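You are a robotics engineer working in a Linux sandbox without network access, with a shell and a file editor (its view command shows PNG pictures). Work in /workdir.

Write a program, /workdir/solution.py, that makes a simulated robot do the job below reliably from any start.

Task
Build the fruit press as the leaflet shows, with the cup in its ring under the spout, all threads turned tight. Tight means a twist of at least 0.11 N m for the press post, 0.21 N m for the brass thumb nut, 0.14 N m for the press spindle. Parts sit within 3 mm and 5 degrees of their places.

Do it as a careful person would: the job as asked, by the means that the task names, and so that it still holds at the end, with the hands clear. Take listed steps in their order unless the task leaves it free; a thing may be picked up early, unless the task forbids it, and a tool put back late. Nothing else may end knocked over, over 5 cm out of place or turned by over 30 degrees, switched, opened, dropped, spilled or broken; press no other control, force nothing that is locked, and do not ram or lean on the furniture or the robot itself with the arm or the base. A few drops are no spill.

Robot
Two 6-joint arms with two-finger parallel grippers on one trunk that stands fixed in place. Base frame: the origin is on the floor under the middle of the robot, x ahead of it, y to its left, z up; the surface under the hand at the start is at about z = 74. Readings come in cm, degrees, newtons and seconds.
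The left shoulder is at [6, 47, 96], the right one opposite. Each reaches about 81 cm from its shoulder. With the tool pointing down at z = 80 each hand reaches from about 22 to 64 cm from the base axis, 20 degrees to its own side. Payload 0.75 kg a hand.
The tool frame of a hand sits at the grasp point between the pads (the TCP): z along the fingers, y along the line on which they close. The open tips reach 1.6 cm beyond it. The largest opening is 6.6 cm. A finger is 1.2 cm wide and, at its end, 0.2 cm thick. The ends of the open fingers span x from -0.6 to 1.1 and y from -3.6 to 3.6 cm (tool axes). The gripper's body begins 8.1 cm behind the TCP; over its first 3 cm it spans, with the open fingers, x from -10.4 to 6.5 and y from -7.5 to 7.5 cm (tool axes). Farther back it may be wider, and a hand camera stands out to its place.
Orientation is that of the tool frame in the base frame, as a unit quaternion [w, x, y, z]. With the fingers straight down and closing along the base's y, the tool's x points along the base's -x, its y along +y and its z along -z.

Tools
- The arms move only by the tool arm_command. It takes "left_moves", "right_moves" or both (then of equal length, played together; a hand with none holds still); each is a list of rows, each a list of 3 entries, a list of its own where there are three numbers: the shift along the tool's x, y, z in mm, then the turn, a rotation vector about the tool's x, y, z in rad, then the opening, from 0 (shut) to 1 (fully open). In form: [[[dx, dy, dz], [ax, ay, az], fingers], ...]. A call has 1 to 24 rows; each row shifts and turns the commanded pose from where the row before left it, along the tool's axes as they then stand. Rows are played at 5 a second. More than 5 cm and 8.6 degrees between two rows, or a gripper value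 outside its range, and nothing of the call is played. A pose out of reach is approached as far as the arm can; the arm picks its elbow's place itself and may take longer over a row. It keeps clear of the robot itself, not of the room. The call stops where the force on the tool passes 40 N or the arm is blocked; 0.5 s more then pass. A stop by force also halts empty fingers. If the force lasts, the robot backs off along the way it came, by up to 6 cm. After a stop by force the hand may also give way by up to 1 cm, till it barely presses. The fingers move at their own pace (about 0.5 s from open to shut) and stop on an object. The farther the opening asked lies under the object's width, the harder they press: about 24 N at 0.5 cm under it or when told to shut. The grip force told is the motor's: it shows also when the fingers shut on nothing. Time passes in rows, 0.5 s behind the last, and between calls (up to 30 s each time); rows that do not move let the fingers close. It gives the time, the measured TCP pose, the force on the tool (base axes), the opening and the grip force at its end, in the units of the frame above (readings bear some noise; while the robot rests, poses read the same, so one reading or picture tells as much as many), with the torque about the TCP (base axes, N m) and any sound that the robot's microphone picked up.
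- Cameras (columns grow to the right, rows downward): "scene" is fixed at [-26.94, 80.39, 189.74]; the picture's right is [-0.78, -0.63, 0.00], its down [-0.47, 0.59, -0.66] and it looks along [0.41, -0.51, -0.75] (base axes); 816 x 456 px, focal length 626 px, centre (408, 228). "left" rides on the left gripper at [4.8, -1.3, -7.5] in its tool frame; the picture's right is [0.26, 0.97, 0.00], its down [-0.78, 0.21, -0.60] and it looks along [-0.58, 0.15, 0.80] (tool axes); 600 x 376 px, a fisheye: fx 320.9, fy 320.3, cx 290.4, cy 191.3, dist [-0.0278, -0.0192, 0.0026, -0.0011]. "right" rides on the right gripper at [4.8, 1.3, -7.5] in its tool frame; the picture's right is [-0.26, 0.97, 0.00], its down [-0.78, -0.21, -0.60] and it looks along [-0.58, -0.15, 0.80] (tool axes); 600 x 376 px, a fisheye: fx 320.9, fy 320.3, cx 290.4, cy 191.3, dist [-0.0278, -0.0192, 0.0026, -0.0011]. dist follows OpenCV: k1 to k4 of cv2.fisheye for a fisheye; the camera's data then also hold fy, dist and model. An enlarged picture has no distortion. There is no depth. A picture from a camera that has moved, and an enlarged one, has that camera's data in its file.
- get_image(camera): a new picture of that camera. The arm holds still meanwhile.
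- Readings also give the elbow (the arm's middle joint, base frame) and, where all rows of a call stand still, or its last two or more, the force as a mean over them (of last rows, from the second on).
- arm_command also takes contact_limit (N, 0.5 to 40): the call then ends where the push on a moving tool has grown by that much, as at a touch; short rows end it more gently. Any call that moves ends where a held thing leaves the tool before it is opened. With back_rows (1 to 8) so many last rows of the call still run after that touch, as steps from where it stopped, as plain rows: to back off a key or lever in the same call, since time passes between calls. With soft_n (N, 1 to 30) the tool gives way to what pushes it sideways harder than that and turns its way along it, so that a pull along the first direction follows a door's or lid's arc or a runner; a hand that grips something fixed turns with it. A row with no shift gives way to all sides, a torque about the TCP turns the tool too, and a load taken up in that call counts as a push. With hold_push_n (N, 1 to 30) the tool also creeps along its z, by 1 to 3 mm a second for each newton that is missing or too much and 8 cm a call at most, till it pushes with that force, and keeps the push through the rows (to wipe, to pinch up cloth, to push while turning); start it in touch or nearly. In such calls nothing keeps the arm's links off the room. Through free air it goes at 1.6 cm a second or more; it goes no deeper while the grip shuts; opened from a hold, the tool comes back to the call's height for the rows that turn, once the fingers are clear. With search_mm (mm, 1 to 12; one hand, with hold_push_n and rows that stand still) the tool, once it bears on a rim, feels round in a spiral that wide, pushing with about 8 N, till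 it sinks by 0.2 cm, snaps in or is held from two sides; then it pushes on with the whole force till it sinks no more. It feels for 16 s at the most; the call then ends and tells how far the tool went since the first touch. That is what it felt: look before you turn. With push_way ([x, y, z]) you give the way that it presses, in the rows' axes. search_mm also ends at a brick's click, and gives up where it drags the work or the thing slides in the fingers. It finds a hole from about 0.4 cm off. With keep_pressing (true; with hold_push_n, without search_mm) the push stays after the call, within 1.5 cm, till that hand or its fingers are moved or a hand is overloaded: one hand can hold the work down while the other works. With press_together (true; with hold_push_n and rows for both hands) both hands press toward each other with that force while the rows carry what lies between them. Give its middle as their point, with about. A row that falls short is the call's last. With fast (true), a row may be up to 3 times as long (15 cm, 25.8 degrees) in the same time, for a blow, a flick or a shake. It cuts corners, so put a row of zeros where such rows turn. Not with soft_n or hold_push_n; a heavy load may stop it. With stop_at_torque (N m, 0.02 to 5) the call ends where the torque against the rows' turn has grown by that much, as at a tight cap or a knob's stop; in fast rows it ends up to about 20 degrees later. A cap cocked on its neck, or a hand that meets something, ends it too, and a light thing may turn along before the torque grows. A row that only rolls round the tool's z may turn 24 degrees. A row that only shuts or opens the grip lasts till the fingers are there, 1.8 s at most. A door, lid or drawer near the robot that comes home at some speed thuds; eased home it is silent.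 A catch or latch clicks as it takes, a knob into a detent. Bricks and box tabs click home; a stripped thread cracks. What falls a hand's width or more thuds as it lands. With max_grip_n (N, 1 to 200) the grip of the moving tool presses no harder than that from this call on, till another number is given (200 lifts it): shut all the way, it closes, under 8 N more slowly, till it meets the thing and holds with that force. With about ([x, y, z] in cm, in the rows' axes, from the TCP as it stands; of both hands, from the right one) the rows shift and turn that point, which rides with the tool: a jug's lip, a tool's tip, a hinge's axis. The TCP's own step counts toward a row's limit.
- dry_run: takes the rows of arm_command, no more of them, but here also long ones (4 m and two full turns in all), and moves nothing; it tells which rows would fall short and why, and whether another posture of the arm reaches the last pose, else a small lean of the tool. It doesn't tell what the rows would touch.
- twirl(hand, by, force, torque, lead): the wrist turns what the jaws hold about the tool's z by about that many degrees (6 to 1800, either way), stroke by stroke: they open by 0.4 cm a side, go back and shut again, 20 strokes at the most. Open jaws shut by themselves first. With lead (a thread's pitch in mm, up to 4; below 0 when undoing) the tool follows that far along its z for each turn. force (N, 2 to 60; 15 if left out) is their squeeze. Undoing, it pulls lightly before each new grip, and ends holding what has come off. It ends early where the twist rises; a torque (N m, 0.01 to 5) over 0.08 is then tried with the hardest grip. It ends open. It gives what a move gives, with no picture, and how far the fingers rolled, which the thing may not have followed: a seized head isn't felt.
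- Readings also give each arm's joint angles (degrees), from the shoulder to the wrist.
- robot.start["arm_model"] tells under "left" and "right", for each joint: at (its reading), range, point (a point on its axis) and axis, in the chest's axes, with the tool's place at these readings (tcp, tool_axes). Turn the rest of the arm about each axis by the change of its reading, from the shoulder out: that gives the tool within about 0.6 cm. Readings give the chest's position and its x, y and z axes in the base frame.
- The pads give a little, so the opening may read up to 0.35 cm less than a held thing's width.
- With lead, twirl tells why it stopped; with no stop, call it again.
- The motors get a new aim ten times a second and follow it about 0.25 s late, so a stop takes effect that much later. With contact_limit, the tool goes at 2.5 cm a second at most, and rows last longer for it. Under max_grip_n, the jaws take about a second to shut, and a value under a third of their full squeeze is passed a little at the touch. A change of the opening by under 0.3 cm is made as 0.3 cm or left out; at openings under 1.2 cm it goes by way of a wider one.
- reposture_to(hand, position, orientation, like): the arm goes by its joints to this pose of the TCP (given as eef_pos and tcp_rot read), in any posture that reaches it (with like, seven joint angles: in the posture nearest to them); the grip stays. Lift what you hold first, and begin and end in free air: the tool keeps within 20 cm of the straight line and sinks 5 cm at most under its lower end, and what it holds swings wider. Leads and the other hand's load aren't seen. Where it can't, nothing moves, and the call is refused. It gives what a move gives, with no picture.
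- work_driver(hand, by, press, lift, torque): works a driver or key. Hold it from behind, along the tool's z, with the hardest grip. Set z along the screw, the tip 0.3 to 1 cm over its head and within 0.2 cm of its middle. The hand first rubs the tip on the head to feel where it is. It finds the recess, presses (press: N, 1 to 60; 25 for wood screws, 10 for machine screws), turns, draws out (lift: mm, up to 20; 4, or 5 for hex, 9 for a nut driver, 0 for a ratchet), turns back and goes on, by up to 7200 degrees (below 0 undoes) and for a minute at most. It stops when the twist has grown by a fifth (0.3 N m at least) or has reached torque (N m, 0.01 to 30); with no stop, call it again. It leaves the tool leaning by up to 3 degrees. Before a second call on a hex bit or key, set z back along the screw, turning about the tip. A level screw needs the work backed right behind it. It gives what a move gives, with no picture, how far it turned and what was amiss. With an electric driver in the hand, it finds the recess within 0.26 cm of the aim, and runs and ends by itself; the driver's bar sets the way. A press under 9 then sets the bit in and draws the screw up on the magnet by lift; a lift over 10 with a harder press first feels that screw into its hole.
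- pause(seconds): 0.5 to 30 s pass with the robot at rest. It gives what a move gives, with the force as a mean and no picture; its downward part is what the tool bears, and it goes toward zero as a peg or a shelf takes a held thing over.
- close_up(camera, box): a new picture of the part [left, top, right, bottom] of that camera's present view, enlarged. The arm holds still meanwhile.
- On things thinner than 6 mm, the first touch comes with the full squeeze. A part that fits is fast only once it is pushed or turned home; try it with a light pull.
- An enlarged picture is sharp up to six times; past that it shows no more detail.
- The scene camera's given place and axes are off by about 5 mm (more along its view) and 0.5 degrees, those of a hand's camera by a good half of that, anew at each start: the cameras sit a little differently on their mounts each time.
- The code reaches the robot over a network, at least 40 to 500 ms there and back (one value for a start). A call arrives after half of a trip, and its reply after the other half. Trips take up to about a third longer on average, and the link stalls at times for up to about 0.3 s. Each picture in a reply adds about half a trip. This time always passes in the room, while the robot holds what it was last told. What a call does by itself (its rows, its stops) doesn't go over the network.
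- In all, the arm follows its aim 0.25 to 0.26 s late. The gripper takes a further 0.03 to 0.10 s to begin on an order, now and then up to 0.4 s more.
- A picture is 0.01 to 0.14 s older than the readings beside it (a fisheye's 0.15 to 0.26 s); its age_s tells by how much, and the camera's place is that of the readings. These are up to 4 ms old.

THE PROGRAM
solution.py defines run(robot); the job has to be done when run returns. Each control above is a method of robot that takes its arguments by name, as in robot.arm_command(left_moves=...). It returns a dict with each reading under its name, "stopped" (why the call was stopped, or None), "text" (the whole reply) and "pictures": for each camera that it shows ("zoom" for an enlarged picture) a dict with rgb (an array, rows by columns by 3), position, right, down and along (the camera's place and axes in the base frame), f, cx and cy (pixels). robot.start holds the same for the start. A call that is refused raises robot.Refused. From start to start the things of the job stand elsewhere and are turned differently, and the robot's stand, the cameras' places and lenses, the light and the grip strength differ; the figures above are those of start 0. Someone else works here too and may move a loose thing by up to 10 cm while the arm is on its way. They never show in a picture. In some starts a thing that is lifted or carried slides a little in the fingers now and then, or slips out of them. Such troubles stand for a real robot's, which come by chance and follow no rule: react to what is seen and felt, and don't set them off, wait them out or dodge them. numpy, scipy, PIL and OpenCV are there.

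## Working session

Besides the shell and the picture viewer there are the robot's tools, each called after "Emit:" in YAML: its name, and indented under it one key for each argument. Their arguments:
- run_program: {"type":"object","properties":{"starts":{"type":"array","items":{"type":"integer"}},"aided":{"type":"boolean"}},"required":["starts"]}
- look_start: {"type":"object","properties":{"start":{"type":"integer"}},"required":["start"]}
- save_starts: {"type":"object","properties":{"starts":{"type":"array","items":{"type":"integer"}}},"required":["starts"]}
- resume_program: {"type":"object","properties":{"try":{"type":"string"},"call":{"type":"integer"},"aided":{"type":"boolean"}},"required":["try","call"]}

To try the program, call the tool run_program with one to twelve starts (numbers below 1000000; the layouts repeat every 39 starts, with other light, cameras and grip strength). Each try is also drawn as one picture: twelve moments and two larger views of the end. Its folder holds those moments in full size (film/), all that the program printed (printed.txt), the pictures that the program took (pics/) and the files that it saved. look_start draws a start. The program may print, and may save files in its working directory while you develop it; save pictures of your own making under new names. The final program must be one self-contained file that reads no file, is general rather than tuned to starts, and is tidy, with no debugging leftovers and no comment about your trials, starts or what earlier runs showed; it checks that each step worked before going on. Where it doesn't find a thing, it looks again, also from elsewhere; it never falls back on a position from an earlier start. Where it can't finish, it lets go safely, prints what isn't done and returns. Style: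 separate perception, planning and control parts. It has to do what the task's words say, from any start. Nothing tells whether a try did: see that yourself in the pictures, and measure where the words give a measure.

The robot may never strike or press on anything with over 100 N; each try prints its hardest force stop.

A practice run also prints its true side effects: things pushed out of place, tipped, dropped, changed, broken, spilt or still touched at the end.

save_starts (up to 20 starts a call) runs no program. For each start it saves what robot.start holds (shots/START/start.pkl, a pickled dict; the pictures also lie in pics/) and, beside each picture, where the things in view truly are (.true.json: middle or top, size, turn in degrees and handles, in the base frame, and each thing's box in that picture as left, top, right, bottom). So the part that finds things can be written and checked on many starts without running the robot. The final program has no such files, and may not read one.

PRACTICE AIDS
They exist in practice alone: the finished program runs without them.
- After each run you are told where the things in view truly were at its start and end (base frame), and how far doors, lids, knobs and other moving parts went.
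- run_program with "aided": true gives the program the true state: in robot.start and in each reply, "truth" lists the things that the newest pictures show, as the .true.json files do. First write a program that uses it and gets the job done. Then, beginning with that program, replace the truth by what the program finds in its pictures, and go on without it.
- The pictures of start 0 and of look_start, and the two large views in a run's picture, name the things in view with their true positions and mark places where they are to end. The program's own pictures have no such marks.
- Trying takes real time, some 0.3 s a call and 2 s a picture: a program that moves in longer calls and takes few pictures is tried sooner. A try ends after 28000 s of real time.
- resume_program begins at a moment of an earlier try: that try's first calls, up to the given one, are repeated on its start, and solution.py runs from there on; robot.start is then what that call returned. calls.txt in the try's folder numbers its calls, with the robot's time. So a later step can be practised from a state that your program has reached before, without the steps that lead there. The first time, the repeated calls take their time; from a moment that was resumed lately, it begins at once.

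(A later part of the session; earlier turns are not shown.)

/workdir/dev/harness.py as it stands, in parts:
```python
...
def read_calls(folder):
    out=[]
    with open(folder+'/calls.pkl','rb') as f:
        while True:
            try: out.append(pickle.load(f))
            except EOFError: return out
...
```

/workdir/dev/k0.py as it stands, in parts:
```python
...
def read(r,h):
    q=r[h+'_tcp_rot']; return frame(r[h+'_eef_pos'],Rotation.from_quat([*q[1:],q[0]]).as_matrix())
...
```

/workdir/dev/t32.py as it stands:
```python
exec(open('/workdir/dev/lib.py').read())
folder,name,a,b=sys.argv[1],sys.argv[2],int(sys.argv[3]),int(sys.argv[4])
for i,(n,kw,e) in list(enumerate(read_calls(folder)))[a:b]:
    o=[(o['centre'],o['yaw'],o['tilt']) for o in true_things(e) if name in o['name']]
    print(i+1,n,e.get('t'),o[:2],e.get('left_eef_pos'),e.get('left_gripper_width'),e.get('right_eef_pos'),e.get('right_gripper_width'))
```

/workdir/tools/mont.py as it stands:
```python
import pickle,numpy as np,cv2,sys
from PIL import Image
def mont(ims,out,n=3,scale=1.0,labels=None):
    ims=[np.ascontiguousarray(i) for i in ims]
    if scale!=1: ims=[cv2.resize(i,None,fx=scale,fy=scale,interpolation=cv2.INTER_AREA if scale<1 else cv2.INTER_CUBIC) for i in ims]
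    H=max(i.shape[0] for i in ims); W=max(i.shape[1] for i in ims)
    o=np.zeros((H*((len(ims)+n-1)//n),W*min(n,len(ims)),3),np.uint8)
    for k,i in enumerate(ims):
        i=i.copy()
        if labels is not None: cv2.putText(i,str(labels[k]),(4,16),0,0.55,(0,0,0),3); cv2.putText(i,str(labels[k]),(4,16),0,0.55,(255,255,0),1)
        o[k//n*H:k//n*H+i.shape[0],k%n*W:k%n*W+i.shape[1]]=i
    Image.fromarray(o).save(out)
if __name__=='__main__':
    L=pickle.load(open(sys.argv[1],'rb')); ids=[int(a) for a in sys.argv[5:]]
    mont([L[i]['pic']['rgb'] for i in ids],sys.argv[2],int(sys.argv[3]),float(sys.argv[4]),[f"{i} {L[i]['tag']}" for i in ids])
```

View /tmp/m.png

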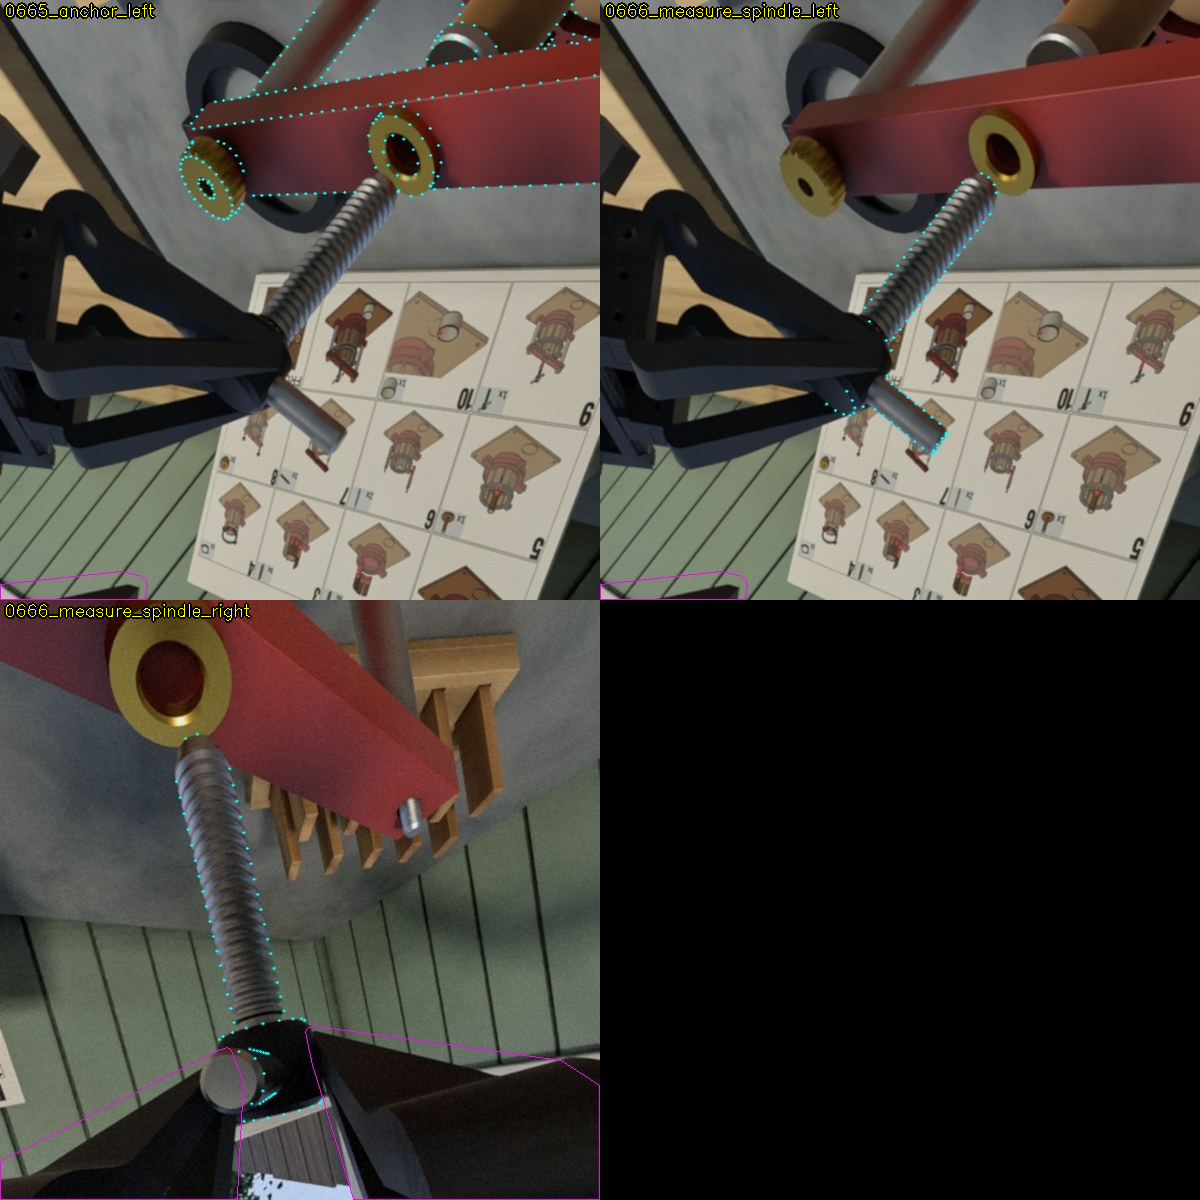

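```bash
cd /workdir; export OMP_NUM_THREADS=1 OPENBLAS_NUM_THREADS=1; grep -A6 "pick post" runs/036_start11/notes.txt | cut -c1-170 | head -24; grep -A6 "pick post" runs/036_start26/notes.txt | cut -c1-170| head -8; cat > dev/t62.py <<'E'
exec(open('/workdir/dev/lib.py').read())
folder,hand,a,b=sys.argv[1],sys.argv[2],int(sys.argv[3]),int(sys.argv[4])
for i,(n,kw,e) in list(enumerate(read_calls(folder)))[a:b]:
    if hand+'_eef_pos' in e: print(i+1,n,e['t'],e[hand+'_eef_pos'],e[hand+'_gripper_width'],'F',e[hand+'_wrist_force'],'T',e[hand+'_ft_torque'],e[hand+'_joint angles'],e.get('stopped'))
E
python dev/t62.py runs/036_start26 left 98 103; cat runs/036_start11/printed.txt | cut -c1-200
```

```text
[90] pick post 1 left cost=1.76 width=1.80 at=[ 0.   0.  10.3] tilt=59.88
[93] locate post rack support=0.82 seen=249 err=[-0.06 -0.01  0.07  0.01  0.12 -0.07]
[93] locate post 1 support=0.88 seen=80 err=[ 0.01 -0.   -0.   -0.02 -0.03 -0.  ]
[95] approach 0 off=0.19 miss=[-0.08  0.12 -0.12] force=[-2.1  5.9  1.9]
[96] closed post 1 width=1.72 wanted=1.80 error=[-0.17 -0.06 -0.06 -0.18 -0.01 -0.  ] grip=26.40
[97] seat left post cost=0.60 seat=0
[97] side view merit=22.87 stay=False sight=[-13.41 -13.4   14.96] across=0.45
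[92] pick post 1 left cost=0.60 width=1.80 at=[ 0.   0.  10.3] tilt=39.89
[96] locate post rack support=0.81 seen=178 err=[-0.07  0.02 -0.05  0.07  0.1  -0.12]
[96] locate post 1 support=0.85 seen=79 err=[ 0.02 -0.    0.01 -0.02 -0.08 -0.  ]
[98] approach 0 off=0.25 miss=[ 0.09  0.13 -0.19] force=[-4.7  5.4  0.1]
[99] approach 1 off=0.20 miss=[-0.07 -0.12 -0.15] force=[-3.7  5.2  0.1]
[100] approach 2 off=0.09 miss=[ 0.08  0.04 -0.  ] force=[-4.8  5.1 -0.4]
[101] closed post 1 width=1.73 wanted=1.80 error=[-0.   -0.09 -0.   -0.11 -0.16 -0.15] grip=32.80
[108] pick post 2 right cost=0.32 width=1.80 at=[ 0.   0.  10.3] tilt=29.86
99 arm_command 246.4 [44.83, -9.62, 86.45] 2.9 F [-3.7, 5.2, 0.1] T [-0.03, -0.11, 0.0] [52.9, 53.9, 0.0, 48.5, 13.8, 42.7, 153.8] None
100 arm_command 248.2 [44.98, -9.46, 86.6] 2.9 F [-4.8, 5.1, -0.4] T [-0.1, -0.01, 0.01] [52.5, 53.9, 0.0, 48.1, 14.3, 43.4, 153.3] None
101 arm_command 249.7 [45.04, -9.58, 86.72] 1.73 F [-0.2, 0.2, 3.4] T [0.15, 0.04, 0.01] [52.6, 53.8, 0.0, 48.2, 14.4, 42.7, 153.2] None
102 arm_command 251.6 [45.29, -9.92, 90.04] 0.67 F [-0.7, 0.8, -4.4] T [-0.03, -0.04, 0.02] [52.7, 52.7, 0.0, 44.4, 13.0, 46.7, 155.2] None
103 arm_command 252.7 [45.34, -10.01, 90.55] 1.67 F [2.4, -4.1, -1.1] T [0.04, 0.01, 0.0] [52.7, 52.5, 0.0, 44.0, 13.0, 46.9, 155.2] None
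survey ok 144; ram ok 79;    STOP 100 stopped in row 10 (left hand): the arm was blocked; the commanded pose is now the measured one

FAIL leftpost 100 Stuck('the left arm was stopped on its way')
```

```bash
cd /workdir; export OMP_NUM_THREADS=1 OPENBLAS_NUM_THREADS=1; python dev/t62.py runs/036_start11 left 94 101; python dev/t32.py runs/036_start11 post 94 101; cat dev/t57.py; python dev/t57.py 'post' '03[56]*' | cut -c1-150 | head -50
```

```text
95 arm_command 248.1 [47.58, -14.46, 87.32] 2.86 F [-2.1, 5.9, 1.9] T [-0.06, 0.01, -0.06] [61.5, 60.9, 0.0, 45.7, -57.5, 25.3, -114.8] None
96 arm_command 249.3 [47.62, -14.48, 87.34] 1.72 F [-2.3, 2.3, 1.7] T [0.04, 0.1, 0.02] [61.5, 61.0, 0.0, 45.5, -57.7, 25.4, -114.6] None
97 arm_command 251.3 [47.42, -14.43, 87.41] 1.74 F [5.3, -10.8, -9.6] T [-0.22, -0.07, -0.08] [61.6, 60.8, 0.0, 44.8, -53.1, 26.6, -119.7] None
98 arm_command 255.1 [47.4, -14.47, 87.67] 1.72 F [4.1, -9.7, -8.5] T [-0.02, 0.02, -0.08] [61.6, 60.6, 0.0, 44.7, -53.0, 26.8, -120.1] None
99 arm_command 260.6 [47.45, -14.49, 88.08] 1.72 F [5.0, -9.6, -8.6] T [-0.05, 0.02, -0.04] [61.6, 60.3, 0.0, 44.6, -53.0, 26.9, -120.1] None
100 arm_command 263.3 [51.06, -11.52, 88.53] 1.72 F [1.8, -1.0, -1.4] T [0.1, 0.02, 0.07] [57.9, 60.0, 0.0, 42.4, -44.0, 30.4, -102.6] stopped in row 10 (left hand): the arm was blocked; the commanded pose is now the measured one
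101 reposture_to 264.3 [50.87, -11.69, 88.48] 1.72 F [-1.4, 1.5, -2.7] T [0.18, 0.06, -0.01] [58.0, 60.0, 0.0, 42.7, -44.4, 30.0, -102.8] None
95 arm_command 248.1 [([49.7, -13.9, 83.7], -96.0, 0)] [47.58, -14.46, 87.32] 2.86 [59.57, -8.83, 89.5] 6.6
96 arm_command 249.3 [([49.8, -13.9, 83.7], -95.0, 0)] [47.62, -14.48, 87.34] 1.72 [59.57, -8.83, 89.5] 6.6
97 arm_command 251.3 [([49.6, -13.8, 83.7], -96.0, 1)] [47.42, -14.43, 87.41] 1.74 [59.57, -8.84, 89.49] 6.6
98 arm_command 255.1 [([49.6, -13.9, 84.0], -96.0, 1)] [47.4, -14.47, 87.67] 1.72 [50.51, 7.17, 101.14] 6.6
99 arm_command 260.6 [([49.7, -13.9, 84.0], -92.0, 1)] [47.45, -14.49, 88.08] 1.72 [30.02, -40.99, 118.08] 6.6
100 arm_command 263.3 [([52.3, -11.9, 84.5], -72.0, 22)] [51.06, -11.52, 88.53] 1.72 [29.9, -41.04, 118.05] 6.6
101 reposture_to 264.3 [([52.1, -12.1, 84.4], -73.0, 21)] [50.87, -11.69, 88.48] 1.72 [29.9, -41.04, 118.05] 6.6
exec(open('/workdir/dev/lib.py').read())
import re
for f in sorted(sum((glob.glob('/workdir/runs/'+a) for a in sys.argv[2:]),[])):
    if not os.path.exists(f+'/notes.txt'): continue
    L=read_calls(f); pick=None
    for l in open(f+'/notes.txt'):
        m=re.match(r'\[(\d+)\] pick (.*) (left|right) cost=(\S+) .*tilt=(\S+)',l)
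        if m: pick=m.groups()
        m=re.match(r'\[(\d+)\] closed (.*) width=(\S+)',l)
        if m and pick and re.search(sys.argv[1],m[2]) and int(m[1])<len(L):
            n=int(m[1]); h=pick[2]; a,b=L[n-1][2],L[n][2]
            if h+'_eef_pos' in b: print(f[-11:],n,m[2],h,'tilt',pick[4],'cost',pick[3],'moved',np.subtract(b[h+'_eef_pos'],a[h+'_eef_pos']),'w',a[h+'_gripper_width'],b[h+'_gripper_width'],'F',b[h+'_wrist_force'],re.search(r'error=\[(.*)\]',l)[1])
/036_start0 94 post 1 left tilt 30.01 cost 0.34 moved [-0.06 -0.2   2.94] w 1.74 1.74 F [0.9, -0.7, -4.4] -0.04 -0.19 -0.    0.03  0.02 -0.05
/036_start0 254 post 2 right tilt 9.99 cost 0.04 moved [-0.1   0.06  2.7 ] w 1.74 1.74 F [0.5, -0.1, -4.6] -0.05 -0.08 -0.   -0.2  -0.05  0.01
036_start11 96 post 1 left tilt 59.88 cost 1.76 moved [-0.2   0.05  0.07] w 1.72 1.74 F [5.3, -10.8, -9.6] -0.17 -0.06 -0.06 -0.18 -0.01 -0.  
036_start16 107 post 1 left tilt 49.91 cost 0.89 moved [ 0.07 -0.15  2.86] w 1.72 1.72 F [0.7, -1.7, -4.3]  0.18  0.    0.01  0.15 -0.01 -0.02
036_start16 260 post 2 right tilt 29.93 cost 0.32 moved [0.01 0.02 2.73] w 1.72 1.72 F [1.3, -0.2, -5.1] -0.04 -0.    0.05 -0.11  0.1  -0.15
036_start19 92 post 2 right tilt 39.90 cost 0.58 moved [0.03 0.3  2.85] w 1.71 1.71 F [0.4, 0.1, -4.8]  0.04 -0.04 -0.13 -0.11 -0.13 -0.06
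036_start19 251 post 1 right tilt 9.92 cost 0.04 moved [-0.16 -0.03  2.64] w 1.75 1.75 F [0.6, 0.7, -5.2] 0.07 0.   0.05 0.22 0.3  0.14
036_start21 96 post 1 left tilt 40.00 cost 0.70 moved [ 0.1  -0.09  2.78] w 1.72 1.72 F [1.4, -0.2, -4.8]  0.04  0.02  0.02 -0.11  0.15  0.07
036_start21 231 post 2 right tilt 19.88 cost 0.14 moved [0.02 0.16 2.77] w 1.72 1.72 F [0.3, -0.6, -5.1] -0.05  0.08 -0.08  0.1   0.27  0.11
036_start23 105 post 1 left tilt 40.07 cost 0.59 moved [ 0.22 -0.07  2.81] w 1.72 1.72 F [-0.4, -1.3, -4.5] -0.01  0.04  0.01  0.08  0.19 -0.08
036_start23 263 post 2 right tilt 9.71 cost 0.04 moved [-0.01 -0.03  2.67] w 1.72 1.72 F [0.4, -0.7, -4.1] -0.03 -0.02  0.02  0.02  0.11 -0.22
036_start25 97 post 1 left tilt 29.95 cost 0.34 moved [ 0.13 -0.23  2.76] w 1.72 1.72 F [1.0, -1.0, -4.7] -0.01 -0.07  0.16  0.15  0.05  0.03
036_start25 252 post 2 right tilt 19.97 cost 0.14 moved [ 0.03 -0.05  2.72] w 1.72 1.72 F [0.3, -0.6, -4.6] -0.07 -0.04 -0.01  0.13 -0.04  0.09
036_start26 101 post 1 left tilt 39.89 cost 0.60 moved [ 0.25 -0.34  3.32] w 1.73 0.67 F [-0.7, 0.8, -4.4] -0.   -0.09 -0.   -0.11 -0.16 -0.15
036_start26 113 post 2 right tilt 29.86 cost 0.32 moved [ 0.01 -0.04  2.7 ] w 1.71 1.71 F [0.7, -0.5, -4.9]  0.14  0.07  0.08 -0.07  0.16 -0.18
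036_start29 105 post 1 left tilt 20.00 cost 0.23 moved [ 0.03 -0.1   2.71] w 1.73 1.73 F [0.2, -1.2, -4.4]  0.07  0.06  0.05 -0.15  0.17  0.01
036_start29 257 post 2 right tilt 19.88 cost 0.14 moved [-0.03  0.13  2.75] w 1.73 1.73 F [0.0, 0.4, -5.2] -0.03 -0.01 -0.02  0.22 -0.14 -0.14
036_start34 92 post 1 left tilt 19.90 cost 0.16 moved [ 0.07 -0.09  2.89] w 1.7 1.7 F [0.4, -0.5, -4.1] -0.03 -0.02  0.09 -0.23  0.25  0.04
036_start34 238 post 2 right tilt 19.87 cost 0.14 moved [0.06 0.02 2.87] w 1.7 1.7 F [1.2, 1.1, -4.7] -0.07 -0.07 -0.04 -0.01 -0.09 -0.12
/036_start8 101 post 1 left tilt 49.85 cost 0.88 moved [ 0.12 -0.28  3.02] w 1.71 1.71 F [1.0, -0.6, -4.7]  0.03  0.12  0.11 -0.31  0.06  0.07
/036_start8 326 post 2 right tilt 19.87 cost 0.14 moved [-0.1   0.1   2.76] w 1.71 1.71 F [0.8, 0.6, -4.6]  0.05  0.05 -0.02 -0.07 -0.13 -0.05
```

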